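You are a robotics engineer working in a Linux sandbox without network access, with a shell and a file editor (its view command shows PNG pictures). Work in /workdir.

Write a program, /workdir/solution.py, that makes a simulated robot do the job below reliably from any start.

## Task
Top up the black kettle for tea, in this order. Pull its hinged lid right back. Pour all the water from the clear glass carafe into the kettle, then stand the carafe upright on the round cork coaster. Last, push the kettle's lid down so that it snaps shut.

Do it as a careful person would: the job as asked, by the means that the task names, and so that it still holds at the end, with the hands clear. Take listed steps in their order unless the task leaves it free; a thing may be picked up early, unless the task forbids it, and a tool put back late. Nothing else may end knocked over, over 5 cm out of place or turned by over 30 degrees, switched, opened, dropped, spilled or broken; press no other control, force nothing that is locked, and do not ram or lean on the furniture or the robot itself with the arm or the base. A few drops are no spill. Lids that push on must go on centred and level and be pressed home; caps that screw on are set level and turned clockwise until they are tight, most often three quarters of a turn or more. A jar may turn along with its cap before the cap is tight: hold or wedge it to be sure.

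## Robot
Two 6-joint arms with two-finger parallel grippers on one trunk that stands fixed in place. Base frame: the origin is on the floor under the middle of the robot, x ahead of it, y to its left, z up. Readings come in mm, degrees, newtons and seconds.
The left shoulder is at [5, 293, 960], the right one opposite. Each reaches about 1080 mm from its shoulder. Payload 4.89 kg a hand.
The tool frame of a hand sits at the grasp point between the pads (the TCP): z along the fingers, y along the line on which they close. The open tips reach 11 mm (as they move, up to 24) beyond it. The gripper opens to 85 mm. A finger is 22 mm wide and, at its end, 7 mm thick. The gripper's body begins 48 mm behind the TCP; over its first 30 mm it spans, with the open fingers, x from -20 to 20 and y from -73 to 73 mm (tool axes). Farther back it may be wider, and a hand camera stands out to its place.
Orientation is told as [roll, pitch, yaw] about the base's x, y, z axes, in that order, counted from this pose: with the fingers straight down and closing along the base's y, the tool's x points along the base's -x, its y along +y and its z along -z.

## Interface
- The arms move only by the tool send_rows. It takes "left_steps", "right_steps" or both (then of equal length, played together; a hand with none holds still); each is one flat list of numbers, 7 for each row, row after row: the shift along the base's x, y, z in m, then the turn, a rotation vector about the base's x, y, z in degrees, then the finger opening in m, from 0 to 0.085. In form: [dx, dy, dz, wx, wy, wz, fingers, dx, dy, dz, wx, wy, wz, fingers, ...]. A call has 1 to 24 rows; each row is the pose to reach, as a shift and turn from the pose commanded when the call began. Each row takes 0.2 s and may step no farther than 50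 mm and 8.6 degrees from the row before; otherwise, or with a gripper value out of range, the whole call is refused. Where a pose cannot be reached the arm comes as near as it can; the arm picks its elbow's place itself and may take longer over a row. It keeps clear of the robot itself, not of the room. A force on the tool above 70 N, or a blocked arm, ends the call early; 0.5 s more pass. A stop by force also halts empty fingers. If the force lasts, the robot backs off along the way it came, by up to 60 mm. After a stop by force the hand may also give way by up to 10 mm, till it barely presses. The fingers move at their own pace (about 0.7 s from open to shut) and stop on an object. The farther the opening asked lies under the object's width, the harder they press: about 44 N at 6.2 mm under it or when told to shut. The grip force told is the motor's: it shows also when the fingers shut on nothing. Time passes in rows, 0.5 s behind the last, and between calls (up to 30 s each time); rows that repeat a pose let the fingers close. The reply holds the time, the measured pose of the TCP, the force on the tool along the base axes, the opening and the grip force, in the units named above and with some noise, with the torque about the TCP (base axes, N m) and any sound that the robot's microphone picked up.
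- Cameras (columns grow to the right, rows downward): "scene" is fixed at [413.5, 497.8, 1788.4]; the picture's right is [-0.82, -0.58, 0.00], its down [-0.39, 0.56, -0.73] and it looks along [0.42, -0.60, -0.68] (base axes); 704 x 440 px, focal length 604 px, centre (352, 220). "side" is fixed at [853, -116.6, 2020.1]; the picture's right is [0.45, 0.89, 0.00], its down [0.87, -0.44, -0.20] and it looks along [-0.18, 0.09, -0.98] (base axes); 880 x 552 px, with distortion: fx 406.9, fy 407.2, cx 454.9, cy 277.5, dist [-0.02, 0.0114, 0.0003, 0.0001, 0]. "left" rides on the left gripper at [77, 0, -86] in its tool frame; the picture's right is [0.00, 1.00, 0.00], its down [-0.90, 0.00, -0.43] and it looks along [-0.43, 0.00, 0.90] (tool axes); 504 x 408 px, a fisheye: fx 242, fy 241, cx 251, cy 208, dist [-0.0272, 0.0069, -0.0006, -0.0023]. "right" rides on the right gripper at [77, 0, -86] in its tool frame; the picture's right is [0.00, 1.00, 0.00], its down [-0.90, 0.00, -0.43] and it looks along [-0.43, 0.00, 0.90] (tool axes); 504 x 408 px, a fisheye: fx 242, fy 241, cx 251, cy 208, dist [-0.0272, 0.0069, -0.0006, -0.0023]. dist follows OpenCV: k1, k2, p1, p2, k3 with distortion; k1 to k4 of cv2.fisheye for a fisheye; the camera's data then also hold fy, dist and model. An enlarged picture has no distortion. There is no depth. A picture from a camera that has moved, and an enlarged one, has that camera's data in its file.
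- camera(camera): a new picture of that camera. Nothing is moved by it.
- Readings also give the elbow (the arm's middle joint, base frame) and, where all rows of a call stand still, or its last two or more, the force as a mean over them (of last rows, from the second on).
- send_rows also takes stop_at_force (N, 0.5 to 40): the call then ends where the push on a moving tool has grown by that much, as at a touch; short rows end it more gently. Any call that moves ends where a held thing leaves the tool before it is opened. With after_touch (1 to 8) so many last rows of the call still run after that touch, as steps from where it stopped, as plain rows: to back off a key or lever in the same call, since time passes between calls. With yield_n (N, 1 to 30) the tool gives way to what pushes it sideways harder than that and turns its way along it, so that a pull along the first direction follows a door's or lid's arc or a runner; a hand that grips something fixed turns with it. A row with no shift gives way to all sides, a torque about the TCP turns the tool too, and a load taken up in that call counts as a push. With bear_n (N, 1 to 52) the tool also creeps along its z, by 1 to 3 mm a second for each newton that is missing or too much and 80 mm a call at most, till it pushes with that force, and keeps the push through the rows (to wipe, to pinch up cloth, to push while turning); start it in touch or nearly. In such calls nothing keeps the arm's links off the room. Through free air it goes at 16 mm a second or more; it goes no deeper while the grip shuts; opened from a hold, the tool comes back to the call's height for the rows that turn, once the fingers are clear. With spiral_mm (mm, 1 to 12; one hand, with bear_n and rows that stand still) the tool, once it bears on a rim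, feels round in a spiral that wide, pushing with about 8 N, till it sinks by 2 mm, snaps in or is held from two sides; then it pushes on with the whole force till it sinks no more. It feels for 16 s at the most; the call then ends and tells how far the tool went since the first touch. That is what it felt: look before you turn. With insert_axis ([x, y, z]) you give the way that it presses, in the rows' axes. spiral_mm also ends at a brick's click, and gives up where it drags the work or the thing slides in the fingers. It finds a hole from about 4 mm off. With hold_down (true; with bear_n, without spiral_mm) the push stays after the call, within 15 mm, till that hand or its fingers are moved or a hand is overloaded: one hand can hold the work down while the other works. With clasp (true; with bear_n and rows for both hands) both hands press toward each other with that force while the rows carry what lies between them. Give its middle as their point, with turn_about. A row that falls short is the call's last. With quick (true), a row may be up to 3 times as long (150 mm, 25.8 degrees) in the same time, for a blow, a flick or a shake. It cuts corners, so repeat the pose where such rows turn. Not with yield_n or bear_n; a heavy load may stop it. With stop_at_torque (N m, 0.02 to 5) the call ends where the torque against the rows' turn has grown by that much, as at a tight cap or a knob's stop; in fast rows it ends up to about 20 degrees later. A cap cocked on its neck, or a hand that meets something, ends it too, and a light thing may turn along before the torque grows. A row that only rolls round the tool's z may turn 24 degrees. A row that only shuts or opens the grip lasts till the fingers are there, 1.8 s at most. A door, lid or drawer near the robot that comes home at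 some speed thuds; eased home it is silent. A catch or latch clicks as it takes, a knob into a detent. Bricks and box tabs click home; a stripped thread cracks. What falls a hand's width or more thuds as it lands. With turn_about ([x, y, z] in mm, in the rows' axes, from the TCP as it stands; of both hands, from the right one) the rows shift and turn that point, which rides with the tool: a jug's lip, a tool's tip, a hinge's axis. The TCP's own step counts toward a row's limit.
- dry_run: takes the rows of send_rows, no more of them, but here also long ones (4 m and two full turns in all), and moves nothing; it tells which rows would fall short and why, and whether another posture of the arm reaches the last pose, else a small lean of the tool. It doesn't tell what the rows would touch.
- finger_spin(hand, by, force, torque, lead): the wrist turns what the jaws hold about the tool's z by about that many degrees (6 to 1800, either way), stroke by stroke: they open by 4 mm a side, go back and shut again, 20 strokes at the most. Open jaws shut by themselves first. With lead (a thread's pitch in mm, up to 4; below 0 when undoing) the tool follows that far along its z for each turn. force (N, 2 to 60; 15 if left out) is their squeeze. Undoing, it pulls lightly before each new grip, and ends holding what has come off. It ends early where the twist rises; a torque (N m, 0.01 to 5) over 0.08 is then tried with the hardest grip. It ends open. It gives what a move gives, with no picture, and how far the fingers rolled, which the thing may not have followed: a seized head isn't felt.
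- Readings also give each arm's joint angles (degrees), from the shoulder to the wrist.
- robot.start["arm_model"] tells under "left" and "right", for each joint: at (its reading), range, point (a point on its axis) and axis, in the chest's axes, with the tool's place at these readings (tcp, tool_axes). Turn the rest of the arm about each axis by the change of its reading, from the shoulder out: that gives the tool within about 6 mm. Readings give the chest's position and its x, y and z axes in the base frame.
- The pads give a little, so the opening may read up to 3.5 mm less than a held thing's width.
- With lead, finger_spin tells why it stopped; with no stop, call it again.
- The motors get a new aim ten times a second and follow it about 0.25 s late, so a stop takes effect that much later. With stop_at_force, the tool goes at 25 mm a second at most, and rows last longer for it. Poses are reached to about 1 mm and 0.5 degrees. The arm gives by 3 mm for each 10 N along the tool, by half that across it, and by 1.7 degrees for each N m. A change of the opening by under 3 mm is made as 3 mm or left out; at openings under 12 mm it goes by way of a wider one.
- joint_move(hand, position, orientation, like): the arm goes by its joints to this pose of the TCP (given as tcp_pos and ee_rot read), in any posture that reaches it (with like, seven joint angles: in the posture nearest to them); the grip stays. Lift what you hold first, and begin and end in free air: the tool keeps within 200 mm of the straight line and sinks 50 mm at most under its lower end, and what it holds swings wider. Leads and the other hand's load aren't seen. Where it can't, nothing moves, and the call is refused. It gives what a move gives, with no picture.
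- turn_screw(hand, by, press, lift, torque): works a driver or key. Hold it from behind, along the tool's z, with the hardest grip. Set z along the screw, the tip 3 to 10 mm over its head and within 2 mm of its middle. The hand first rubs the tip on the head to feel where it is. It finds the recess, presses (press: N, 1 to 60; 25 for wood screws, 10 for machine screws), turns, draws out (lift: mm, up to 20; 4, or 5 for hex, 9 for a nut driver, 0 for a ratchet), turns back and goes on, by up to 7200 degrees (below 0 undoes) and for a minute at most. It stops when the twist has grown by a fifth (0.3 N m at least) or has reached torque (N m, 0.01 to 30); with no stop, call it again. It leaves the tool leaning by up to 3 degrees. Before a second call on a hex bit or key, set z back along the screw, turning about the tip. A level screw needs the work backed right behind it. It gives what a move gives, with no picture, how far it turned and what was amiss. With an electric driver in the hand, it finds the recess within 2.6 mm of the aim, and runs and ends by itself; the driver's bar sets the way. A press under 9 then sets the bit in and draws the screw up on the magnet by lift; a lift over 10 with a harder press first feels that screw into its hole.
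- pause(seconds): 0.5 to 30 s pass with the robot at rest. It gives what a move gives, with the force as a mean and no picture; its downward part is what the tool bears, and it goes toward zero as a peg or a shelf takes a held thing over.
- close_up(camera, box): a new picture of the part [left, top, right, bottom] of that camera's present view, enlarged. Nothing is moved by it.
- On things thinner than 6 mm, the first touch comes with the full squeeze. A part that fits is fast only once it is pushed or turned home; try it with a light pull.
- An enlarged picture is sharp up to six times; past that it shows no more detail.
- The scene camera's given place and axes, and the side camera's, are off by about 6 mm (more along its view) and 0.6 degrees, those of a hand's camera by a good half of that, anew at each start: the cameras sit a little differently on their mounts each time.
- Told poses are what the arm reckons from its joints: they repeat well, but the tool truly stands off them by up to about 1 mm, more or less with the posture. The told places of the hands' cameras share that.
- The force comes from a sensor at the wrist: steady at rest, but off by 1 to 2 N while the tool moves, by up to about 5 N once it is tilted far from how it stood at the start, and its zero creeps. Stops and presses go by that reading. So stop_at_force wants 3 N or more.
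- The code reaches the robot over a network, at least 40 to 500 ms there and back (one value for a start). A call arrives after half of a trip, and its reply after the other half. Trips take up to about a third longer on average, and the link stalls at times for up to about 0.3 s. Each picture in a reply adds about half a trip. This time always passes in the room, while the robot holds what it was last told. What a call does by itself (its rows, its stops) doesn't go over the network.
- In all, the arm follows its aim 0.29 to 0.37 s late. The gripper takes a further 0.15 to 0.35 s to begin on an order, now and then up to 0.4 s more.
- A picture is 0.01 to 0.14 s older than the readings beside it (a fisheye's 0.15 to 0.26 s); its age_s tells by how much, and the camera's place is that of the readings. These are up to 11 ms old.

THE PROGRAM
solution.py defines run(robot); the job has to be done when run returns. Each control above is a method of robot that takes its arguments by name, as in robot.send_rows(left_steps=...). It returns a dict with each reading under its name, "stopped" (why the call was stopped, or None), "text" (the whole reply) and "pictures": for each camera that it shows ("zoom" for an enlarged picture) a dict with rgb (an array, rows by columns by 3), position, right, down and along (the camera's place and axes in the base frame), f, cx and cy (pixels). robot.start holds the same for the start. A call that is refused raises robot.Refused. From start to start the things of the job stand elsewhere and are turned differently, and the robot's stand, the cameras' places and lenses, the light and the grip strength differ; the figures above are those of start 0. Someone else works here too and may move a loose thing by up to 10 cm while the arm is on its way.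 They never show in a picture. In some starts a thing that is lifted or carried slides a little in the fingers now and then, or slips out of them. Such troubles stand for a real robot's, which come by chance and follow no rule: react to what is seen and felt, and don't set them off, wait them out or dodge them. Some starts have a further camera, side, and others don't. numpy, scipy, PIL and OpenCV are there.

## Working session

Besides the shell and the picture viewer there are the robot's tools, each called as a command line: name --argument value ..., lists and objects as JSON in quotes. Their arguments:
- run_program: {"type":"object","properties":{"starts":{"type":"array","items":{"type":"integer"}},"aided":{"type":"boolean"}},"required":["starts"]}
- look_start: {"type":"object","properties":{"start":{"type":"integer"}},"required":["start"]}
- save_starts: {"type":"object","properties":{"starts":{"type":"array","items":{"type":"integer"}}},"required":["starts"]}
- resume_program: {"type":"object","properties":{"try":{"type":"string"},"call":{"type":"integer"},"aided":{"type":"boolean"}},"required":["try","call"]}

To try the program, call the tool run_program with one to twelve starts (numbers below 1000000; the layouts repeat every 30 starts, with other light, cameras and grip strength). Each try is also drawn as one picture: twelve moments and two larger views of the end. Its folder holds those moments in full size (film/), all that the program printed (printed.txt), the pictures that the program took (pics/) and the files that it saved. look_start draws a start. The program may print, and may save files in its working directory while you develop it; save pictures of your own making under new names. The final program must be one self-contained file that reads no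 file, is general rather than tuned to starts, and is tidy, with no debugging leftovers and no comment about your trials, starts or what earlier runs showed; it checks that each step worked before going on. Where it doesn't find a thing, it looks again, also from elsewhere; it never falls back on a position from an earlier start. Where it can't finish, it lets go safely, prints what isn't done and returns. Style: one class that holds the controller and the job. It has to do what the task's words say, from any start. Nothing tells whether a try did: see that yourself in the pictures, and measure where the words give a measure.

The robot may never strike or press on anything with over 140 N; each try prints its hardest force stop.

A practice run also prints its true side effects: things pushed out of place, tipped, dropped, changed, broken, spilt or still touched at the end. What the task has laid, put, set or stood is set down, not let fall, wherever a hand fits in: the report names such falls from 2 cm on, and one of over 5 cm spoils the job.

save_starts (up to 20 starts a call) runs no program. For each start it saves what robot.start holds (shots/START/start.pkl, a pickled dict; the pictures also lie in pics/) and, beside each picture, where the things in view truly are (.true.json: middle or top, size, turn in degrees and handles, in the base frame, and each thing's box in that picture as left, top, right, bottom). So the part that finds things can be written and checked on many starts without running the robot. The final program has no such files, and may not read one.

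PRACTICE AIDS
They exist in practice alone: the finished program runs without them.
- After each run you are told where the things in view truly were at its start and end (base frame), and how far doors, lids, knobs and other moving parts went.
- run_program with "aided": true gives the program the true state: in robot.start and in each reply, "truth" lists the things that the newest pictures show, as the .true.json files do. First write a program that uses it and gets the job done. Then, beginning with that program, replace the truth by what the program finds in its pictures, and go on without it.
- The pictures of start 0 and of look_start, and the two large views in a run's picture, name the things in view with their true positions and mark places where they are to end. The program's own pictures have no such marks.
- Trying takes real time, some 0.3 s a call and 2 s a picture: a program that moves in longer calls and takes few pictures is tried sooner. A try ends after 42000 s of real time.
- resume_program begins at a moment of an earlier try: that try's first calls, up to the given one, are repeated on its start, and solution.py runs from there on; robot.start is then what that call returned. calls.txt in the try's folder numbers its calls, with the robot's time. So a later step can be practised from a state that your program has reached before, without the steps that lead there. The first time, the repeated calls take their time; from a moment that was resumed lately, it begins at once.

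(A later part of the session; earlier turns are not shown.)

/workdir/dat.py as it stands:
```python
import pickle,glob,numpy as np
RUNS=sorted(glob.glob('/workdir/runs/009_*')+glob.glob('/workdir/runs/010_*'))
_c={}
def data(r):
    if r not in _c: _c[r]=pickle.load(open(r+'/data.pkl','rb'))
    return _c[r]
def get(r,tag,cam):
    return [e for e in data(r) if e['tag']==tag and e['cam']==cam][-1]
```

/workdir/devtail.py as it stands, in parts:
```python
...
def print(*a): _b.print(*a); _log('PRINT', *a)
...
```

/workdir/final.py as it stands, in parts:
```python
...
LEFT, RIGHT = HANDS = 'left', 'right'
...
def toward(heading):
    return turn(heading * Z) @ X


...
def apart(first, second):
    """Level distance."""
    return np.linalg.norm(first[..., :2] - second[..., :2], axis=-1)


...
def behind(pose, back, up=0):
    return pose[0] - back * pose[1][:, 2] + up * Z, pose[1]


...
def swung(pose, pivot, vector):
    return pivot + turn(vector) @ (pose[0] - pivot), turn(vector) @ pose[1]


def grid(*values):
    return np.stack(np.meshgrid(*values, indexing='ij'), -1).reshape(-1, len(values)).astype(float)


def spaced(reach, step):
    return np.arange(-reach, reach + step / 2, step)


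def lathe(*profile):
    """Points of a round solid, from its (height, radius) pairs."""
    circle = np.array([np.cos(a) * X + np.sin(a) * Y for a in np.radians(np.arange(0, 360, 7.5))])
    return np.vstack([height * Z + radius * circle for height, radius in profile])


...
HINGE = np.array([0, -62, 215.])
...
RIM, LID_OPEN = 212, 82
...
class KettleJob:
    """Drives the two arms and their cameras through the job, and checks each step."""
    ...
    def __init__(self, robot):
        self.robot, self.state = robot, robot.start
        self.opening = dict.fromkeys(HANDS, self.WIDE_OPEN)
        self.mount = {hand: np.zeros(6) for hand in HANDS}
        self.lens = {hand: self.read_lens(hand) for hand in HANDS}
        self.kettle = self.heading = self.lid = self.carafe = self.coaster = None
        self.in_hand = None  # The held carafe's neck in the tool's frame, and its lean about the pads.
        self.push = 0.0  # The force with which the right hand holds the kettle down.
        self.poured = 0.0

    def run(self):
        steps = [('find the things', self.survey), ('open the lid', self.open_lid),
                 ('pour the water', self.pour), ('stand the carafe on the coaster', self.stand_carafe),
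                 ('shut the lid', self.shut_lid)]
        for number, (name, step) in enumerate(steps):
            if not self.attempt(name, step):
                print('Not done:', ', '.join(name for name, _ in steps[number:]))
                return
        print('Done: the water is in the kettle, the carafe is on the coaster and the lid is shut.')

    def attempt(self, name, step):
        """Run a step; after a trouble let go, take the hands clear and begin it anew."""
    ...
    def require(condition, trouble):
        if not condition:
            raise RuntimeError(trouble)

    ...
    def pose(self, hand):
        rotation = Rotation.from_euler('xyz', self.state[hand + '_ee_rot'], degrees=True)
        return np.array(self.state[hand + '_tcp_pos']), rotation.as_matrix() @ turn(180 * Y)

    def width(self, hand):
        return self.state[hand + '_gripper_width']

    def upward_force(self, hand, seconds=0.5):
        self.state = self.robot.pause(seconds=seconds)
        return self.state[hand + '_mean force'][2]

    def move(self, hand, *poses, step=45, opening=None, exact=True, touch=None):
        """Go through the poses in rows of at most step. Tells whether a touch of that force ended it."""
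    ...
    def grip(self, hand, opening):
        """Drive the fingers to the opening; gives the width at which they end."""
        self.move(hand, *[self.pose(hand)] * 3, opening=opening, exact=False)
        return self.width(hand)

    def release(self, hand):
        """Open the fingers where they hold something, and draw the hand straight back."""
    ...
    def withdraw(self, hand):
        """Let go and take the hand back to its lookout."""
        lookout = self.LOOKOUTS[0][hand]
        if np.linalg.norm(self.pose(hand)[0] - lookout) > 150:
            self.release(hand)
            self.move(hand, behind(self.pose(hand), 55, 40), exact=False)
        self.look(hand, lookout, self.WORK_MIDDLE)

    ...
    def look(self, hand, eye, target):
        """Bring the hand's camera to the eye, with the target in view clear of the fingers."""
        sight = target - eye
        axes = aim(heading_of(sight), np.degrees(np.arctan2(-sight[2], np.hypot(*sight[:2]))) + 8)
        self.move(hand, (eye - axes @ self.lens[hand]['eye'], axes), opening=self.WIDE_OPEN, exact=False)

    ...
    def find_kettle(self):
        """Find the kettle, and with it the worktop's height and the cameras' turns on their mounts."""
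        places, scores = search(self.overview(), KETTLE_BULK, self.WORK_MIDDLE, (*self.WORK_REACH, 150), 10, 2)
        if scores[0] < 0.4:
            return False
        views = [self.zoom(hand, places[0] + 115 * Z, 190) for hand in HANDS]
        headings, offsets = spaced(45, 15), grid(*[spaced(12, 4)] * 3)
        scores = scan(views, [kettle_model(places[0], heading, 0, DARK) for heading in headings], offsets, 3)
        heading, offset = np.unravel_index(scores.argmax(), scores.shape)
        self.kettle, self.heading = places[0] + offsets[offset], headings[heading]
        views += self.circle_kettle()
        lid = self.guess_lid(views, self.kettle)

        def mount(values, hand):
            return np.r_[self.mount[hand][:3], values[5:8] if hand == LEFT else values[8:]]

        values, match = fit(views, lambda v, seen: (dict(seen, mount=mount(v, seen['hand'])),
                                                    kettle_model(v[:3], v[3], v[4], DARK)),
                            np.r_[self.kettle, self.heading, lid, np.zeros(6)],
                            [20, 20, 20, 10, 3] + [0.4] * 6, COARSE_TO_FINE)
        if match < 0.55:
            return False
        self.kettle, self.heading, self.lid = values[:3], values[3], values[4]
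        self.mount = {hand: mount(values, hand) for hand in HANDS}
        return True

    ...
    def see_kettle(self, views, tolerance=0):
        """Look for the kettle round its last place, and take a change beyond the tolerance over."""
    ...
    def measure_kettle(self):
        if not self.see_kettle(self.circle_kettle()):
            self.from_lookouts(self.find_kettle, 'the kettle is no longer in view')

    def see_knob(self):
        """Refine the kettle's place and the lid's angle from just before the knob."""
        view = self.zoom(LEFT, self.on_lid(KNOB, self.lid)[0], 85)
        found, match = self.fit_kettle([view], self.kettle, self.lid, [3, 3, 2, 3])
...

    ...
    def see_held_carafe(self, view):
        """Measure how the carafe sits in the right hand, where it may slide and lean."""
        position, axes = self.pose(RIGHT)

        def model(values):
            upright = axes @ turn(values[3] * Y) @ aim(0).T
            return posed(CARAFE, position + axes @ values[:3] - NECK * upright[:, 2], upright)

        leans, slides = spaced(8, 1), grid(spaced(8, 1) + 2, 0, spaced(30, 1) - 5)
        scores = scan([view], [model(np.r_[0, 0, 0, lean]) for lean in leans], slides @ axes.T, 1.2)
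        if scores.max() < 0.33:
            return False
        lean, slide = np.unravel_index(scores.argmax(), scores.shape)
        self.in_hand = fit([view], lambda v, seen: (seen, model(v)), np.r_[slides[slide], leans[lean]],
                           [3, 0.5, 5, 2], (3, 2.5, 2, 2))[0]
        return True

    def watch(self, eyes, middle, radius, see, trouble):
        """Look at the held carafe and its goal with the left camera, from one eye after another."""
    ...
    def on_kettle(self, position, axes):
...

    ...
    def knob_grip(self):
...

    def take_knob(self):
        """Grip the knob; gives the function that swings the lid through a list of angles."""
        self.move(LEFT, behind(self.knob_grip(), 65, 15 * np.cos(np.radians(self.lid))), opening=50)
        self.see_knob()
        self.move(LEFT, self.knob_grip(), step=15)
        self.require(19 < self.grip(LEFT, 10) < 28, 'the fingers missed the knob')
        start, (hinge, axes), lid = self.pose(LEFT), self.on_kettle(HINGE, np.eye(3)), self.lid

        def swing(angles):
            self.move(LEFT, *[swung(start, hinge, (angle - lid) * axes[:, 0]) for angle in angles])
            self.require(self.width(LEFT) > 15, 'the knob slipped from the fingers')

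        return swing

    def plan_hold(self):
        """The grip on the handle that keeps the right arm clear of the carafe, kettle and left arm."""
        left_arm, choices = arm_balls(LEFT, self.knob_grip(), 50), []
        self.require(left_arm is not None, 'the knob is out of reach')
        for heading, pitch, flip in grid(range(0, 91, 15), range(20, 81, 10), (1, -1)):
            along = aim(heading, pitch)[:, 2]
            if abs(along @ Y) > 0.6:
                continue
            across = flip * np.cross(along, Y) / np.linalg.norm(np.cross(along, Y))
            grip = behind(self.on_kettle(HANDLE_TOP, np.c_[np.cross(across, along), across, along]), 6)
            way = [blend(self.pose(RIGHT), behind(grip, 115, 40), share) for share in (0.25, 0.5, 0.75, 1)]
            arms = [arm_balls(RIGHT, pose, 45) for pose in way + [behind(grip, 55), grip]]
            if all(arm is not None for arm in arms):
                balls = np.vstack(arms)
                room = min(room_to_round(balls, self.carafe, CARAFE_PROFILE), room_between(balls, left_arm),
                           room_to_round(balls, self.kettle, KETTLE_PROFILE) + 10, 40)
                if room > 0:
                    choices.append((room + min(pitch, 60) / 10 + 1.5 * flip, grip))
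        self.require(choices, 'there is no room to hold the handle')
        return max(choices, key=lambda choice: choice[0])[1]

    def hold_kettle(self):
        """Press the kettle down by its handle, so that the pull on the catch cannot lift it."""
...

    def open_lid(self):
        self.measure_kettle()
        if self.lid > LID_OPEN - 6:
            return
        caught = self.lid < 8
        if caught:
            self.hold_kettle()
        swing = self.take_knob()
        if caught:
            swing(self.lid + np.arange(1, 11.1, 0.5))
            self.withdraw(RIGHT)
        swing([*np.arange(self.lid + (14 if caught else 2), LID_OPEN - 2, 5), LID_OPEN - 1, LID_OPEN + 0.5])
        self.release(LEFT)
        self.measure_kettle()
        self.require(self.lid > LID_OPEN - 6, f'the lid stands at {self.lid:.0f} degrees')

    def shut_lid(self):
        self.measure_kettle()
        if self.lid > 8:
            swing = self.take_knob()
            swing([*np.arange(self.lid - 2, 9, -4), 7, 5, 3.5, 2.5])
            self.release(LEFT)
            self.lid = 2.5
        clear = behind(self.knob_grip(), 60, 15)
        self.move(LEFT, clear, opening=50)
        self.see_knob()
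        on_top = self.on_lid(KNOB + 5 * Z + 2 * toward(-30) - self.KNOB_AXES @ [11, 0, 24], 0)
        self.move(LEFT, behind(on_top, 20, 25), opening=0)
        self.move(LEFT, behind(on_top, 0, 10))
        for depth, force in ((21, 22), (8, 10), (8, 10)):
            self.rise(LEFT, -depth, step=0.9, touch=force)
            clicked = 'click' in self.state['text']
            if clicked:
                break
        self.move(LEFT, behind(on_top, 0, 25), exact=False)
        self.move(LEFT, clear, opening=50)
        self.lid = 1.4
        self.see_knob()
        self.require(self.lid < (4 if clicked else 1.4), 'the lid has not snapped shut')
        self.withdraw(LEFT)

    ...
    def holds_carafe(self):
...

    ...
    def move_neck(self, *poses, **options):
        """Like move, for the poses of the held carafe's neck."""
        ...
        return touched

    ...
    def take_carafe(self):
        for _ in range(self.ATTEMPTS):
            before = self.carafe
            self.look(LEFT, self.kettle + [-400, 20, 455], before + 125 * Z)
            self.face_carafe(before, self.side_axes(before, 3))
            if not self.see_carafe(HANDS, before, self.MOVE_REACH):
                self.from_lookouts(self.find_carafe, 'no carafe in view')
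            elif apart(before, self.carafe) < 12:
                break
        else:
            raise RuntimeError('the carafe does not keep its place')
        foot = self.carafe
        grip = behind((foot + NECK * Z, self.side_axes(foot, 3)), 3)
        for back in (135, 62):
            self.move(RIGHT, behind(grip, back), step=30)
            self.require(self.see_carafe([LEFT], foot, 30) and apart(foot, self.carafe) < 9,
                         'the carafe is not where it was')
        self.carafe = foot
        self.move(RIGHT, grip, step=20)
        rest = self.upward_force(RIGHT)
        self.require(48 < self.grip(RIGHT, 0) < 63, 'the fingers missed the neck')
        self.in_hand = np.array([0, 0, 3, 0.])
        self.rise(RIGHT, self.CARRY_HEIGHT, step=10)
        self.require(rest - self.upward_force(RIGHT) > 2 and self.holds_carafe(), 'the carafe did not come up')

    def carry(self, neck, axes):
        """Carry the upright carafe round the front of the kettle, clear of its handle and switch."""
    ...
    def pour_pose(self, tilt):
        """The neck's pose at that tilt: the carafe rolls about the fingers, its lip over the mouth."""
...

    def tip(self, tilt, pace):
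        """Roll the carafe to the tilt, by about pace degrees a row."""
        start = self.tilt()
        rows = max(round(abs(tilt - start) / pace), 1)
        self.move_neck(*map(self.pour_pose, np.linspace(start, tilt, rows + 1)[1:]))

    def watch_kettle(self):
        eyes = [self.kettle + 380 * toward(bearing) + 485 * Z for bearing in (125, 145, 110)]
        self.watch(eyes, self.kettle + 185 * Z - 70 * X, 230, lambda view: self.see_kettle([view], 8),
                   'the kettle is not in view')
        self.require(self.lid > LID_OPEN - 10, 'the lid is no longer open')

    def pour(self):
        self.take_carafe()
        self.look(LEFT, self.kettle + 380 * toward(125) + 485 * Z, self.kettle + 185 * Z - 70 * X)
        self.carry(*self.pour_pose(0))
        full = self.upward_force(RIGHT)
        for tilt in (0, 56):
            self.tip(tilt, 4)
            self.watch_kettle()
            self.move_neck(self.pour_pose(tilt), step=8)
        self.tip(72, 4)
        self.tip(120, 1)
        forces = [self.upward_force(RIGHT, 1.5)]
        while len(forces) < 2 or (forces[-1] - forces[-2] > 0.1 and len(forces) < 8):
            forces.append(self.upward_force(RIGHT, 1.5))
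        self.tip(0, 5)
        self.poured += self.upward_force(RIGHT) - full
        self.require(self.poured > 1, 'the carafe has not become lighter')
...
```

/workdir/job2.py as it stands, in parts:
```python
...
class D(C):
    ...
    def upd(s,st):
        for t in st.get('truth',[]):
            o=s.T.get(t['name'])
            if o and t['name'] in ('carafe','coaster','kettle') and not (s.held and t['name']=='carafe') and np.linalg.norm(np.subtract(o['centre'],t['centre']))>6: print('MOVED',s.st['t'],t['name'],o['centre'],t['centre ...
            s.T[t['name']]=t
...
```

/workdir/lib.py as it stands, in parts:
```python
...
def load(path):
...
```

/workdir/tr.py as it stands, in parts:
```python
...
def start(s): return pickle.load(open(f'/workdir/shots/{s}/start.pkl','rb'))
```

```bash
cd /workdir && python3 - <<'EOF'
s=open('final.py').read()
def rep(a,b):
    global s
    assert s.count(a)==1,(s.count(a),a)
    s=s.replace(a,b)
rep('''def lathe(*profile):''','''def steps(start, end, pace):
    """Values after start up to end, about pace apart."""
    return np.linspace(start, end, max(round(abs(end - start) / pace), 1) + 1)[1:]


def lathe(*profile):''')
rep('''        start = self.tilt()
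        rows = max(round(abs(tilt - start) / pace), 1)
        self.move_neck(*map(self.pour_pose, np.linspace(start, tilt, rows + 1)[1:]))
''','''        self.move_neck(*map(self.pour_pose, steps(self.tilt(), tilt, pace)))
''')
rep('''        steps = [('find the things', self.survey), ('open the lid', self.open_lid),
                 ('pour the water', self.pour), ('stand the carafe on the coaster', self.stand_carafe),
                 ('shut the lid', self.shut_lid)]
        for number, (name, step) in enumerate(steps):
            if not self.attempt(name, step):
                print('Not done:', ', '.join(name for name, _ in steps[number:]))
''','''        plan = [('find the things', self.survey), ('open the lid', self.open_lid),
                ('pour the water', self.pour), ('stand the carafe on the coaster', self.stand_carafe),
                ('shut the lid', self.shut_lid)]
        for number, (name, step) in enumerate(plan):
            if not self.attempt(name, step):
                print('Not done:', ', '.join(name for name, _ in plan[number:]))
''')
rep('''grid(spaced(8, 1) + 2, 0, spaced(30, 1) - 5)''','''grid([0, 1, 2], 0, spaced(30, 1) - 5)''')
rep('''[3, 0.5, 5, 2], (3, 2.5, 2, 2))[0]''','''[0.4, 0.5, 5, 2], (3, 2.5, 2, 2))[0]''')
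rep('''np.array([0, 0, 3, 0.])''','''np.array([1, 0, 3, 0.])''')
rep('''        heading, offset = np.unravel_index(scores.argmax(), scores.shape)
''','''        if scores.max() < 0.33:
            return False
        heading, offset = np.unravel_index(scores.argmax(), scores.shape)
''')
rep('''        self.push = 0.0  # The force''','''        self.on_knob = None  # The left hand's pose and the lid's angle when the knob was gripped.
        self.push = 0.0  # The force''')
a=s.index('    def take_knob(self):');b=s.index('    def plan_hold(self):')
s=s[:a]+'''    def take_knob(self):
        self.move(LEFT, behind(self.knob_grip(), 65, 15 * np.cos(np.radians(self.lid))), opening=50)
        self.see_knob()
        self.move(LEFT, self.knob_grip(), step=15)
        self.require(19 < self.grip(LEFT, 10) < 28, 'the fingers missed the knob')
        self.on_knob = self.pose(LEFT), self.lid

    def swing_lid(self, angle, pace):
        """Lead the gripped knob round the hinge to that angle, by about pace degrees a row."""
        (start, first), (hinge, axes) = self.on_knob, self.on_kettle(HINGE, np.eye(3))
        arc = [swung(start, hinge, (value - first) * axes[:, 0]) for value in steps(self.lid, angle, pace)]
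        self.move(LEFT, *arc, exact=False)
        self.require(self.width(LEFT) > 15, 'the knob slipped from the fingers')
        self.lid = angle

'''+s[b:]
a=s.index('    def open_lid(self):');b=s.index('        clear = behind(self.knob_grip(), 60, 15)')
s=s[:a]+'''    def free_catch(self):
        """Lift the gripped knob till the pull on it is gone."""
        rest = self.upward_force(LEFT)
        for angle in (11, 15, 19):
            self.swing_lid(angle, 0.5)
            if rest - self.upward_force(LEFT) < 7:
                return
        self.swing_lid(self.on_knob[1], 1)
        raise RuntimeError('the catch does not give')

    def open_lid(self):
        self.measure_kettle()
        if self.lid < 8:
            self.hold_kettle()
            self.take_knob()
            self.free_catch()
            self.withdraw(RIGHT)
        elif self.lid < LID_OPEN - 6:
            self.take_knob()
        else:
            return
        self.swing_lid(LID_OPEN - 4, 5)
        self.swing_lid(LID_OPEN + 0.5, 1.5)
        self.release(LEFT)
        self.measure_kettle()
        self.require(self.lid > LID_OPEN - 6, f'the lid stands at {self.lid:.0f} degrees')

    def shut_lid(self):
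        """Lower the lid onto its catch by the knob, then press on the knob with the shut fingers."""
        self.measure_kettle()
        if self.lid > 8:
            self.take_knob()
            self.swing_lid(8, 4)
            self.swing_lid(2.5, 1.5)
            self.release(LEFT)
'''+s[b:]
rep('''    def watch_kettle(self):
        eyes = [self.kettle + 380 * toward(bearing) + 485 * Z for bearing in (125, 145, 110)]
        self.watch(eyes, self.kettle + 185 * Z - 70 * X, 230, lambda view: self.see_kettle([view], 8),
                   'the kettle is not in view')
        self.require(self.lid > LID_OPEN - 10, 'the lid is no longer open')

    def pour(self):
        self.take_carafe()
        self.look(LEFT, self.kettle + 380 * toward(125) + 485 * Z, self.kettle + 185 * Z - 70 * X)
        self.carry(*self.pour_pose(0))
        full = self.upward_force(RIGHT)
        for tilt in (0, 56):
            self.tip(tilt, 4)
            self.watch_kettle()
            self.move_neck(self.pour_pose(tilt), step=8)
        self.tip(72, 4)
        self.tip(120, 1)
        forces = [self.upward_force(RIGHT, 1.5)]
        while len(forces) < 2 or (forces[-1] - forces[-2] > 0.1 and len(forces) < 8):
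            forces.append(self.upward_force(RIGHT, 1.5))
        self.tip(0, 5)
''','''    def drain(self):
        """Wait till the tipped carafe no longer gets lighter."""
        force = self.upward_force(RIGHT, 1.5)
        for _ in range(10):
            before, force = force, self.upward_force(RIGHT, 1.5)
            if force - before < 0.1:
                return
        raise RuntimeError('the weight does not settle')

    def pour(self):
        if not self.holds_carafe():
            self.take_carafe()
        eyes = [self.kettle + 380 * toward(bearing) + 485 * Z for bearing in (125, 145, 110)]
        middle = self.kettle + 185 * Z - 70 * X
        self.look(LEFT, eyes[0], middle)
        self.carry(*self.pour_pose(0))
        full = self.upward_force(RIGHT)
        for tilt, next_tilt in ((0, 56), (56, 72)):
            self.watch(eyes, middle, 230, lambda view: self.see_kettle([view], 8), 'the kettle is not in view')
            self.require(self.lid > LID_OPEN - 10, 'the lid is no longer open')
            self.move_neck(self.pour_pose(tilt), step=8)
            self.tip(next_tilt, 4)
        self.tip(120, 1)
        self.drain()
        self.tip(0, 5)
''')
open('final.py','w').write(s)
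import pickle
print({k:pickle.load(open(f'shots/{k}/start.pkl','rb'))['left_tcp_pos'] for k in (0,3,13,15,16,17,18,19)})
EOF
export OMP_NUM_THREADS=1 OPENBLAS_NUM_THREADS=1; python3 off.py | grep held
```

```text
{0: [360.5, 143.8, 1338.0], 3: [360.2, 144.5, 1306.2], 13: [336.3, 647.0, 1306.2], 15: [341.4, 183.9, 1325.7], 16: [363.7, 134.5, 1363.7], 17: [362.8, 137.6, 1305.5], 18: [360.3, 144.8, 1340.1], 19: [364.8, 132.9, 1306.0]}
   held | held0 [-1.6 -0.8 -0.9] 0.5 0.45 | prepour [-2.1  0.1  0.1] 0.2 0.51 | pour72 [-1.7  0.9  0.2] 0.5 0.38 | hover [-1.9 -0.3 -2.4] 0.1 0.49 | hover2 [-1.5 -0.2 -0.7] -0.5 0.47
   held | held0 [-0.1 -1.   1.4] 0.5 0.48 | prepour [-1.2  0.2  0.1] 0.2 0.54 | pour72 [-1.   0.9  1.4] -0.2 0.43 | hover [ 0.4  0.3 -1.7] 0.4 0.50 | hover2 [-0.4 -0.7 -0.6] 0.4 0.48
   held | held0 [ 0.8 -0.   0.5] 0.7 0.44 | prepour [ 0.2 -0.1 -0.5] 0.2 0.55 | pour72 [-0.6 -0.3  0.6] -0.2 0.40 | hover [ 1.4  0.  -0.7] 0.1 0.49 | hover2 [ 0.4  0.2 -0.9] -0.2 0.49
   held | held0 [1.8 0.  0.4] 0.7 0.48 | prepour [0.5 0.3 1.4] 0.2 0.57 | pour72 [-0.2  0.1  0.5] 0.3 0.46 | hover [-0.3 -0.1 -2.5] 0.5 0.53 | hover2 [ 0.6  0.2 -0.6] 0.2 0.49
   held | held0 [-0.4  0.3 -0.4] 0.3 0.45 | prepour [0.1 0.9 0.9] 0.2 0.53 | pour72 [-0.1  0.7  1.3] 0.3 0.38 | hover [-0.2  0.6 -1.2] -0.6 0.45 | hover2 [0.5 0.6 0.9] -0.1 0.47
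   held | held0 [-0.5  0.7  0.6] 0.5 0.46 | prepour [-1.5  1.2  1.2] 0.6 0.55 | pour72 [-1.7  3.6  1.4] 1.7 0.44 | hover [-0.2  0.8  0.8] 0.7 0.48 | hover2 [-1.3  0.5  0.5] 0.7 0.47
   held | held0 [1.9 0.5 1.2] -0.5 0.43 | prepour [ 0.9 -0.1 -0.9] 0.3 0.55 | pour72 [-1.5  0.8  0.5] 0.4 0.41 | hover [ 0.8 -0.4 -0.8] 0.2 0.51 | hover2 [ 1.3 -0.1 -0. ] 0.5 0.50
   held | held0 [-1.3 -0.1  0.5] 0.7 0.44 | prepour [-0.6  0.6  0.4] 0.7 0.54 | pour72 [-2.7  1.2  0.5] 0.7 0.43 | hover [-1.4 -0.5 -1.3] -0.3 0.44 | hover2 [-0.3 -0.2 -1.9] 0.6 0.43
   held | held0 [ 1.   0.1 -1. ] 0.1 0.44 | prepour [-0.6  1.   0.2] 0.6 0.56 | pour72 [-0.8  0.6  0.9] 0.4 0.41 | hover [ 1.  -0.1 -1.6] 0.1 0.48 | hover2 [ 0.5  0.9 -0.2] -0.5 0.46
   held | held0 [-1.   0.2  0.4] 0.1 0.38 | prepour [-1.8  1.   2.7] 0.9 0.52 | pour72 [-1.1  1.5  1.7] 0.3 0.41 | hover [-0.6  0.5  0.1] 0.6 0.49 | hover2 [-1.4  0.3  0.5] -0.1 0.48
   held | held0 [ 0.4 -1.   0.1] 0.2 0.44 | prepour [ 1.  -0.8  0.7] -0.2 0.58 | pour72 [-1.2 -1.   1. ] 0.0 0.44 | hover [-0.1 -0.5 -0.8] 0.1 0.49 | hover2 [-0.8 -0.5 -0.4] 0.0 0.49
   held | held0 [-1.3 -0.7  2.2] 0.6 0.47 | prepour [-0.5  0.5  1.3] 0.1 0.56 | pour72 [-1.1  1.   1. ] 0.3 0.40 | hover [-1.5  0.9 -0.8] 0.1 0.55 | hover2 [-0.6  0.1  0.2] -0.1 0.55
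```

```bash
cd /workdir && cat > faults.py <<'EOF'


# ======== fault injection (development only)
def _after(name, act, nth=1, when=lambda s, *a: True, before=False):
    f = getattr(KettleJob, name); n = [0]
    def g(s, *a, **k):
        hit = False
        if when(s, *a): n[0] += 1; hit = n[0] == nth
        if hit and before:
            print('FAULT before', name); new = act(s, *a)
            if new is not None: a = new
        r = f(s, *a, **k)
        if hit and not before: print('FAULT after', name); act(s, *a)
        return r
    setattr(KettleJob, name, g)
def _shift(**kw):
    def act(s, *a):
        for k, v in kw.items(): setattr(s, k, getattr(s, k) + np.r_[v, 0])
    return act
def _raise(s, *a): raise RuntimeError('injected')
def _half(s, *a):
    _sw(s, 42, 5); raise RuntimeError('injected mid swing')
_sw = KettleJob.swing_lid
def _drop(s, *a):
    s.grip(RIGHT, 85); s.upward_force(RIGHT, 1); s.grip(RIGHT, 0); raise RuntimeError('injected drop')
_run = run
def run(robot):
    starts = {0: [360.5, 143.8, 1338.0], 3: [360.2, 144.5, 1306.2], 13: [336.3, 647.0, 1306.2], 15: [341.4, 183.9, 1325.7], 16: [363.7, 134.5, 1363.7], 17: [362.8, 137.6, 1305.5], 18: [360.3, 144.8, 1340.1], 19: [364.8, 132.9, 1306.0]}
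    k = min(starts, key=lambda k: np.linalg.norm(np.subtract(starts[k], robot.start['left_tcp_pos'])))
    print('faults of', k)
    if k == 15:
        _after('survey', _shift(carafe=(70, -60), coaster=(60, -75), kettle=(-50, 45)))
    if k == 16:
        _after('open_lid', _shift(carafe=(-80, -55)))
        _after('take_carafe', _shift(kettle=(-55, 10)))
        _after('pour', _shift(coaster=(70, 70)))
    if k == 17:
        _after('hold_kettle', _raise)
        _after('tip', _raise, when=lambda s, t, p: t == 72)
    if k == 18:
        _after('watch_coaster', _raise)
        _after('swing_lid', _half, when=lambda s, a, p: a == 8, before=True)
    if k == 19:
        _after('swing_lid', _half, when=lambda s, a, p: a == 78, before=True)
        _after('set_down', lambda s, foot, axes: (foot + [14, -14, 0], axes), before=True)
    if k == 3:
        _after('take_carafe', _drop)
    _run(robot)
EOF
cat final.py devtail.py faults.py > solution.py
```

```text
(no output)
```

run_program --starts '[15,16,17,18,19,3]' --aided true

```text
start 15: the program ran to its end; ended at 265 s after 154 calls; force stops 0; side effects: none; picture: runs/012_start15/film.png
truly, at the start (base frame, mm): kettle lid middle [901.0, 185.0, 1060.0], turned to -0.0 degrees (shut 0.0, open 82.0); carafe middle [985.0, -108.0, 970.0], turned 178.0 degrees; kettle middle [900.0, 157.0, 959.0], turned -90.0 degrees; coaster middle [673.0, -104.0, 848.0], turned 76.0 degrees
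truly, at the end (base frame, mm): kettle lid middle [902.0, 182.0, 1060.0], turned to -0.0 degrees (shut 0.0, open 82.0); carafe middle [676.0, -110.0, 976.0], turned -162.0 degrees; kettle middle [901.0, 154.0, 959.0], turned -92.0 degrees; coaster middle [673.0, -104.0, 848.0], turned 76.0 degrees
truly, parts that move: kettle lid turns from 0 (shut) to 82 (open) degrees: -0 at the start, -0 to 82 on the way, -0 at the end; kettle switch turns from 0 (shut) to 14 (open) degrees: 0 at the start, 0 to 0 on the way, 0 at the end; kitchen scale tare button slides from 0 (shut) to 2 (open) mm: -0 at the start, -0 to -0 on the way, -0 at the end; top sink counter drawer slides from 0 (shut) to 485 (open) mm: 0 at the start, 0 to 0 on the way, 0 at the end; tap spout turns from 0 (shut) to 60 (open) degrees: 0 at the start, 0 to 0 on the way, 0 at the end
faults of 15
FAULT after survey
Done: the water is in the kettle, the carafe is on the coaster and the lid is shut.

start 16: the program ran to its end; ended at 261 s after 147 calls; force stops 0; side effects: none; picture: runs/012_start16/film.png
truly, at the start (base frame, mm): kettle lid middle [851.0, 85.0, 1060.0], turned to -0.0 degrees (shut 0.0, open 82.0); carafe middle [826.0, -164.0, 970.0], turned -58.0 degrees; kettle middle [850.0, 57.0, 959.0], turned -90.0 degrees; coaster middle [659.0, -243.0, 848.0], turned 79.0 degrees
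truly, at the end (base frame, mm): kettle lid middle [849.0, 82.0, 1060.0], turned to -0.0 degrees (shut 0.0, open 82.0); carafe middle [663.0, -246.0, 976.0], turned -48.0 degrees; kettle middle [848.0, 54.0, 959.0], turned -91.0 degrees; coaster middle [659.0, -243.0, 848.0], turned 79.0 degrees
truly, parts that move: kettle lid turns from 0 (shut) to 82 (open) degrees: -0 at the start, -0 to 81.8 on the way, -0 at the end; kettle switch turns from 0 (shut) to 14 (open) degrees: 0 at the start, 0 to 0 on the way, 0 at the end; kitchen scale tare button slides from 0 (shut) to 2 (open) mm: -0 at the start, -0 to -0 on the way, -0 at the end; top sink counter drawer slides from 0 (shut) to 485 (open) mm: 0 at the start, 0 to 0 on the way, 0 at the end
faults of 16
FAULT after open_lid
FAULT after take_carafe
FAULT after pour
Done: the water is in the kettle, the carafe is on the coaster and the lid is shut.

start 17: the program ran to its end; ended at 400 s after 239 calls; force stops 0; side effects: carafe is still touched; picture: runs/012_start17/film.png
truly, at the start (base frame, mm): kettle lid middle [901.0, 85.0, 1060.0], turned to -0.0 degrees (shut 0.0, open 82.0); carafe middle [803.0, -166.0, 970.0], turned -149.0 degrees; kettle middle [900.0, 57.0, 959.0], turned -90.0 degrees; coaster middle [643.0, -181.0, 848.0], turned 178.0 degrees
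truly, at the end (base frame, mm): kettle lid middle [902.0, 31.0, 1117.0], turned to 82.0 degrees (shut 0.0, open 82.0); carafe middle [804.0, -170.0, 1042.0], turned -147.0 degrees; kettle middle [901.0, 53.0, 959.0], turned -91.0 degrees; coaster middle [643.0, -181.0, 848.0], turned 178.0 degrees; filled tea infuser middle [673.0, -13.0, 865.0], turned 100.0 degrees; kettle switch middle [804.0, 31.0, 883.0], turned to 0.0 degrees (shut 0.0, open 14.0); kettle base middle [900.0, 88.0, 856.0], turned -90.0 degrees; espresso cup middle [1100.0, 120.0, 1238.0], turned -160.0 degrees
truly, parts that move: kettle lid turns from 0 (shut) to 82 (open) degrees: -0 at the start, -0 to 82 on the way, 82 at the end; kettle switch turns from 0 (shut) to 14 (open) degrees: 0 at the start, 0 to 0 on the way, 0 at the end; kitchen scale tare button slides from 0 (shut) to 2 (open) mm: -0 at the start, -0 to -0 on the way, -0 at the end; top sink counter drawer slides from 0 (shut) to 485 (open) mm: 0 at the start, 0 to 0 on the way, 0 at the end
faults of 17
FAULT after hold_kettle
Could not open the lid: injected
FAULT after tip
Could not pour the water: injected
Could not take the hands clear: the carafe found no rest at the right height
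Could not stand the carafe on the coaster: the carafe found no rest at the right height
Could not take the hands clear: the carafe found no rest at the right height
Could not stand the carafe on the coaster: the carafe found no rest at the right height
Could not take the hands clear: the carafe found no rest at the right height
Could not stand the carafe on the coaster: the carafe found no rest at the right height
Could not take the hands clear: the carafe found no rest at the right height
Could not stand the carafe on the coaster: the carafe found no rest at the right height
Could not take the hands clear: the carafe found no rest at the right height
Not done: stand the carafe on the coaster, shut the lid

start 18: the program ran to its end; ended at 346 s after 195 calls; force stops 0; side effects: carafe is still touched; picture: runs/012_start18/film.png
truly, at the start (base frame, mm): kettle lid middle [901.0, 85.0, 1060.0], turned to -0.0 degrees (shut 0.0, open 82.0); carafe middle [825.0, -246.0, 970.0], turned 110.0 degrees; kettle middle [900.0, 57.0, 959.0], turned -90.0 degrees; coaster middle [663.0, -161.0, 848.0], turned 4.0 degrees
truly, at the end (base frame, mm): kettle lid middle [901.0, 32.0, 1117.0], turned to 82.0 degrees (shut 0.0, open 82.0); carafe middle [832.0, -255.0, 1041.0], turned 117.0 degrees; kettle middle [900.0, 54.0, 959.0], turned -89.0 degrees; coaster middle [663.0, -161.0, 848.0], turned 4.0 degrees; filled tea infuser middle [673.0, -13.0, 865.0], turned 100.0 degrees; kettle switch middle [804.0, 28.0, 883.0], turned to 0.0 degrees (shut 0.0, open 14.0); tap spout middle [1042.0, -609.0, 1117.0], turned to 0.0 degrees (shut 0.0, open 60.0); plug middle [1114.0, -419.0, 861.0], turned -90.0 degrees; kettle base middle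 [900.0, 88.0, 856.0], turned -90.0 degrees
truly, parts that move: kettle lid turns from 0 (shut) to 82 (open) degrees: -0 at the start, -0 to 82 on the way, 82 at the end; kettle switch turns from 0 (shut) to 14 (open) degrees: 0 at the start, 0 to 0 on the way, 0 at the end; kitchen scale tare button slides from 0 (shut) to 2 (open) mm: -0 at the start, -0 to -0 on the way, -0 at the end; top sink counter drawer slides from 0 (shut) to 485 (open) mm: 0 at the start, 0 to 0 on the way, 0 at the end; tap spout turns from 0 (shut) to 60 (open) degrees: 0 at the start, 0 to 0 on the way, 0 at the end
faults of 18
FAULT after watch_coaster
Could not stand the carafe on the coaster: injected
Could not stand the carafe on the coaster: the carafe found no rest at the right height
Could not take the hands clear: the carafe found no rest at the right height
Could not stand the carafe on the coaster: the carafe found no rest at the right height
Could not take the hands clear: the carafe found no rest at the right height
Could not stand the carafe on the coaster: the carafe found no rest at the right height
Could not take the hands clear: the carafe found no rest at the right height
Not done: stand the carafe on the coaster, shut the lid

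start 19: the program ran to its end; ended at 407 s after 325 calls; force stops 0; side effects: none; picture: runs/012_start19/film.png
truly, at the start (base frame, mm): kettle lid middle [951.0, 135.0, 1060.0], turned to -0.0 degrees (shut 0.0, open 82.0); carafe middle [1016.0, -128.0, 970.0], turned 105.0 degrees; kettle middle [950.0, 107.0, 959.0], turned -90.0 degrees; coaster middle [706.0, -238.0, 848.0], turned -167.0 degrees
truly, at the end (base frame, mm): kettle lid middle [949.0, 82.0, 1117.0], turned to 81.9 degrees (shut 0.0, open 82.0); carafe middle [721.0, -261.0, 976.0], turned 111.0 degrees; kettle middle [949.0, 104.0, 959.0], turned -91.0 degrees; coaster middle [706.0, -238.0, 848.0], turned -167.0 degrees
truly, parts that move: kettle lid turns from 0 (shut) to 82 (open) degrees: -0 at the start, -0 to 82 on the way, 81.9 at the end; kettle switch turns from 0 (shut) to 14 (open) degrees: 0 at the start, 0 to 0 on the way, 0 at the end; kitchen scale tare button slides from 0 (shut) to 2 (open) mm: -0 at the start, -0 to -0 on the way, -0 at the end; top sink counter drawer slides from 0 (shut) to 485 (open) mm: 0 at the start, 0 to 0 on the way, 0 at the end; tap spout turns from 0 (shut) to 60 (open) degrees: 0 at the start, 0 to 0 on the way, 0 at the end
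faults of 19
MOVED kettle [950.0, 106.0, 959.0] [948.0, 114.0, 963.0] 7
MOVED kettle [946.0, 117.0, 963.0] [949.0, 107.0, 959.0] 0
FAULT before swing_lid
Could not open the lid: injected mid swing
FAULT before set_down
Could not stand the carafe on the coaster: the carafe is not seen on the coaster
Could not stand the carafe on the coaster: the carafe does not keep its place
Could not stand the carafe on the coaster: the carafe is not where it was
Could not stand the carafe on the coaster: the carafe does not keep its place
Not done: stand the carafe on the coaster, shut the lid

start 3: the program ran to its end; ended at 263 s after 162 calls; force stops 0; side effects: none; picture: runs/012_start3/film.png
truly, at the start (base frame, mm): kettle lid middle [851.0, 85.0, 1060.0], turned to -0.0 degrees (shut 0.0, open 82.0); carafe middle [861.0, -259.0, 970.0], turned 34.0 degrees; kettle middle [850.0, 57.0, 959.0], turned -90.0 degrees; coaster middle [599.0, -241.0, 848.0], turned 80.0 degrees
truly, at the end (base frame, mm): kettle lid middle [851.0, 83.0, 1060.0], turned to -0.0 degrees (shut 0.0, open 82.0); carafe middle [600.0, -247.0, 976.0], turned 45.0 degrees; kettle middle [851.0, 55.0, 959.0], turned -89.0 degrees; coaster middle [599.0, -241.0, 848.0], turned 80.0 degrees
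truly, parts that move: kettle lid turns from 0 (shut) to 82 (open) degrees: -0 at the start, -0 to 82 on the way, -0 at the end; kettle switch turns from 0 (shut) to 14 (open) degrees: 0 at the start, 0 to 0 on the way, 0 at the end; kitchen scale tare button slides from 0 (shut) to 2 (open) mm: -0 at the start, -0 to -0 on the way, -0 at the end; top sink counter drawer slides from 0 (shut) to 485 (open) mm: 0 at the start, 0 to 0 on the way, 0 at the end; tap spout turns from 0 (shut) to 60 (open) degrees: 0 at the start, 0 to 0 on the way, 0 at the end
faults of 3
FAULT after take_carafe
MOVED carafe [862.0, -260.0, 1037.0] [865.0, -263.0, 970.0] 0
Could not pour the water: injected drop
Done: the water is in the kettle, the carafe is on the coaster and the lid is shut.
```

```bash
cd /workdir; grep -n "injected" runs/012_start17/log.txt; awk '/FAULT after tip/{f=1} f' runs/012_start17/log.txt | cut -c1-200 | head -70
```

```text
35:PRINT Could not open the lid: injected
108:PRINT Could not pour the water: injected
PRINT FAULT after tip
pour raised  K[-1.3  0.2 -0.3] yaw0.1 lid-1.4 O[-0. -0.] H[-0.5 -0.6  3.2  0.2] [ 1.4 -0.8  7.5] 4.2s
PRINT Could not pour the water: injected
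    191.8 l 5 [716.8, 328.2, 1359.6] F [2.1, -0.9, 0.4] w 85.3 lid 82.0  
    193.0 l 2 [700.4, 360.0, 1441.4] F [2.5, -0.8, 0.6] w 85.3 lid 82.0  
    195.3 l 8 [455.7, 153.8, 1364.2] F [1.9, -1.9, 1.6] w 85.3 lid 82.0  
    199.0 r 14 [749.0, 146.2, 1113.1] F [0.8, 1.8, -9.3] w 57.2 lid 82.0  
    203.0 r 16 [799.5, -166.7, 1109.8] F [0.8, 2.3, -9.3] w 57.2 lid 82.0  
    204.5 r 4 [800.6, -167.1, 1052.2] F [0.7, 2.4, -9.0] w 57.2 lid 82.0  
    206.7 r 23 [799.6, -167.8, 1048.6] F [1.2, 1.4, -4.2] w 57.2 lid 82.0 stopped in row 8 (right hand): the force on the tool changed by as much as was asked; the  
    208.2 r 20 [799.9, -168.1, 1048.5] F [1.2, 1.3, -3.0] w 57.2 lid 82.0 stopped in row 4 (right hand): the force on the tool changed by as much as was asked; the  
    209.7 r 20 [799.9, -167.7, 1048.5] F [1.0, 1.5, -3.5] w 57.2 lid 82.0 stopped in row 4 (right hand): the force on the tool changed by as much as was asked; the  
    211.5 r 5 [799.5, -167.9, 1118.1] F [0.7, 1.9, -9.3] w 57.2 lid 82.0  
set_down raised  K[-1.3  0.2 -0.3] yaw0.1 lid-1.4 O[-0. -0.] H[-0.5 -0.6  3.2  0.2] [-2.3  3.8  5.6] 0.0s
PRINT Could not take the hands clear: the carafe found no rest at the right height
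    213.8 l 7 [732.2, 291.7, 1315.6] F [2.3, -0.5, 1.0] w 85.3 lid 82.0  
    217.7 r 16 [749.6, 146.8, 1111.3] F [0.4, 1.8, -9.5] w 57.2 lid 82.0  
    pause 218.8 [2.19, -0.02, 0.62] [0.39, 1.95, -9.34]
    219.8 l 1 [732.8, 292.2, 1315.1] F [2.4, -0.1, 0.7] w 85.3 lid 82.0  
see_kettle True s0.55 s0.65 m0.88 K[-1.3  0.2 -0.3] yaw0.1 lid-0.9 O[-0. -0.] H[-0.5 -0.6  3.2  0.2] [-3.8  1.6  5.2] 0.5s
see_held_carafe False s0.31 K[-1.3  0.2 -0.3] yaw0.1 lid-0.9 O[-0. -0.] H[-0.5 -0.6  3.2  0.2] [-3.8  1.6  5.2] 0.2s
    222.2 l 4 [675.2, 226.6, 1311.6] F [1.6, -0.3, 0.9] w 85.3 lid 82.0  
see_kettle True s0.40 s0.45 m0.69 K[-1.3  0.2 -0.3] yaw0.1 lid-1.3 O[-0. -0.] H[-0.5 -0.6  3.2  0.2] [-4.   1.8  5.7] 0.5s
see_held_carafe True s0.35 m0.54 K[-1.3  0.2 -0.3] yaw0.1 lid-1.3 O[-0. -0.] H[ 2.3  0.2  2.9 -0.6] [-3.9  2.9  2.9] 0.2s
    224.0 r 1 [750.5, 146.2, 1115.7] F [0.5, 1.9, -9.5] w 57.2 lid 82.0  
    227.6 r 14 [818.0, 141.1, 1114.0] F [0.2, 1.7, -9.4] w 57.5 lid 82.0  
    229.1 l 4 [731.7, 292.1, 1315.1] F [2.1, -0.5, 0.6] w 85.3 lid 82.0  
see_kettle True s0.37 s0.45 m0.63 K[-1.3  0.2 -0.3] yaw0.1 lid-2.3 O[-0. -0.] H[ 2.3  0.2  2.9 -0.6] [-1.3 -0.4  7.9] 0.5s
see_held_carafe True s0.41 m0.52 K[-1.3  0.2 -0.3] yaw0.1 lid-2.3 O[-0. -0.] H[ 2.  -0.8  4.2 -1.5] [1.  0.6 7.3] 0.3s
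    231.0 r 1 [817.3, 141.9, 1114.5] F [0.6, 2.0, -9.2] w 57.5 lid 82.0  
    232.8 r 4 [831.2, 135.8, 1121.2] F [0.1, 2.1, -9.4] w 58.9 lid 82.0  
    238.3 r 24 [842.4, 125.2, 1124.4] F [0.4, 1.7, -8.4] w 58.9 lid 82.0  
    243.9 r 24 [855.7, 109.3, 1134.1] F [0.7, 1.8, -4.7] w 58.9 lid 82.0  
    pause 246.1 [2.3, -0.5, 0.79] [0.62, 1.74, -4.67]
    pause 248.2 [2.32, -0.52, 0.79] [0.59, 1.75, -4.68]
    253.8 r 24 [749.0, 145.5, 1115.2] F [1.4, 2.0, -4.9] w 57.5 lid 82.0  
    pause 254.9 [2.15, -0.57, 0.71] [0.88, 1.87, -4.91]
pour   K[-1.3  0.2 -0.3] yaw0.1 lid-2.3 O[-0. -0.] H[ 2.  -0.8  4.2 -1.5] [-2.7  3.8  4.3] 3.4s
    259.0 r 17 [639.0, -182.8, 1112.9] F [0.5, 2.1, -4.9] w 57.5 lid 82.0  
    261.4 l 8 [555.5, 41.0, 1221.0] F [2.9, 0.3, 0.5] w 85.3 lid 82.0  
see_coaster True s0.95 m0.84 K[-1.3  0.2 -0.3] yaw0.1 lid-2.3 O[ 0.5 -3.2] H[ 2.  -0.8  4.2 -1.5] [-2.5  4.5  4.7] 0.1s
see_held_carafe False s0.32 K[-1.3  0.2 -0.3] yaw0.1 lid-2.3 O[ 0.5 -3.2] H[ 2.  -0.8  4.2 -1.5] [-2.5  4.5  4.7] 0.1s
    263.0 l 2 [503.9, 50.8, 1178.2] F [2.5, -1.1, 1.0] w 85.3 lid 82.0  
see_coaster True s0.94 m0.83 K[-1.3  0.2 -0.3] yaw0.1 lid-2.3 O[-0.3 -1.2] H[ 2.  -0.8  4.2 -1.5] [-2.5  4.7  4.6] 0.1s
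see_held_carafe False s0.32 K[-1.3  0.2 -0.3] yaw0.1 lid-2.3 O[-0.3 -1.2] H[ 2.  -0.8  4.2 -1.5] [-2.5  4.7  4.6] 0.1s
    265.0 l 3 [550.8, 79.9, 1299.5] F [2.6, -0.1, 0.4] w 85.3 lid 82.0  
see_coaster True s0.96 m0.85 K[-1.3  0.2 -0.3] yaw0.1 lid-2.3 O[ 0.2 -1.2] H[ 2.  -0.8  4.2 -1.5] [-2.2  4.3  4.5] 0.2s
see_held_carafe True s0.34 m0.48 K[-1.3  0.2 -0.3] yaw0.1 lid-2.3 O[ 0.2 -1.2] H[-0.1 -0.2  2.6 -3.1] [-2.3  5.   6.6] 0.1s
    267.1 r 4 [640.8, -183.9, 1062.0] F [0.8, 1.9, -4.6] w 57.5 lid 82.0  
    268.3 l 2 [557.0, 39.0, 1220.2] F [2.5, 0.4, 1.5] w 85.3 lid 82.0  
see_coaster True s0.95 m0.80 K[-1.3  0.2 -0.3] yaw0.1 lid-2.3 O[ 1.4 -1.6] H[-0.1 -0.2  2.6 -3.1] [-2.6  4.7  6.9] 0.2s
see_held_carafe False s0.33 K[-1.3  0.2 -0.3] yaw0.1 lid-2.3 O[ 1.4 -1.6] H[-0.1 -0.2  2.6 -3.1] [-2.6  4.7  6.9] 0.2s
    270.9 l 2 [504.1, 49.4, 1178.5] F [2.6, -0.7, 0.6] w 85.3 lid 82.0  
see_coaster True s0.95 m0.80 K[-1.3  0.2 -0.3] yaw0.1 lid-2.3 O[ 1.1 -2.2] H[-0.1 -0.2  2.6 -3.1] [-2.6  4.8  6.9] 0.2s
see_held_carafe False s0.28 K[-1.3  0.2 -0.3] yaw0.1 lid-2.3 O[ 1.1 -2.2] H[-0.1 -0.2  2.6 -3.1] [-2.6  4.8  6.9] 0.2s
    272.9 l 3 [551.8, 78.6, 1299.3] F [2.8, -0.3, 0.7] w 85.3 lid 82.0  
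see_coaster True s0.94 m0.79 K[-1.3  0.2 -0.3] yaw0.1 lid-2.3 O[-0.1 -0.5] H[-0.1 -0.2  2.6 -3.1] [-2.2  5.4  5.3] 0.2s
see_held_carafe False s0.29 K[-1.3  0.2 -0.3] yaw0.1 lid-2.3 O[-0.1 -0.5] H[-0.1 -0.2  2.6 -3.1] [-2.2  5.4  5.3] 0.2s
    274.4 r 1 [639.9, -182.9, 1059.3] F [0.6, 2.0, -4.7] w 57.5 lid 82.0  
    276.4 r 24 [640.3, -183.3, 1055.7] F [0.7, 2.0, -4.1] w 57.2 lid 82.0 stopped in row 6 (right hand): the force on the tool changed by as much as was asked; the  
    277.7 r 20 [640.3, -183.3, 1055.7] F [0.8, 1.8, -4.0] w 57.2 lid 82.0 stopped in row 3 (right hand): the force on the tool changed by as much as was asked; the  
    279.0 r 20 [640.4, -183.4, 1055.6] F [0.5, 1.9, -4.0] w 57.2 lid 82.0 stopped in row 3 (right hand): the force on the tool changed by as much as was asked; the  
    280.8 r 5 [640.0, -182.9, 1126.0] F [0.8, 1.5, -5.1] w 57.2 lid 82.0  
set_down raised  K[-1.3  0.2 -0.3] yaw0.1 lid-2.3 O[-0.1 -0.5] H[-0.1 -0.2  2.6 -3.1] [-1.8  4.5  5.9] 0.0s
stand_carafe raised  K[-1.3  0.2 -0.3] yaw0.1 lid-2.3 O[-0.1 -0.5] H[-0.1 -0.2  2.6 -3.1] [-1.8  4.5  5.9] 2.1s
PRINT Could not stand the carafe on the coaster: the carafe found no rest at the right height
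    283.2 l 4 [537.2, 115.8, 1344.4] F [3.0, -0.3, 0.2] w 85.3 lid 82.0  
    284.3 l 2 [524.6, 150.1, 1425.7] F [2.5, -0.1, -0.3] w 85.3 lid 82.0  
    286.5 l 7 [455.2, 153.0, 1365.5] F [1.1, -1.4, 1.6] w 85.3 lid 82.0  
    289.1 r 9 [800.6, -167.1, 1109.9] F [0.3, 1.8, -5.4] w 57.2 lid 82.0  
```

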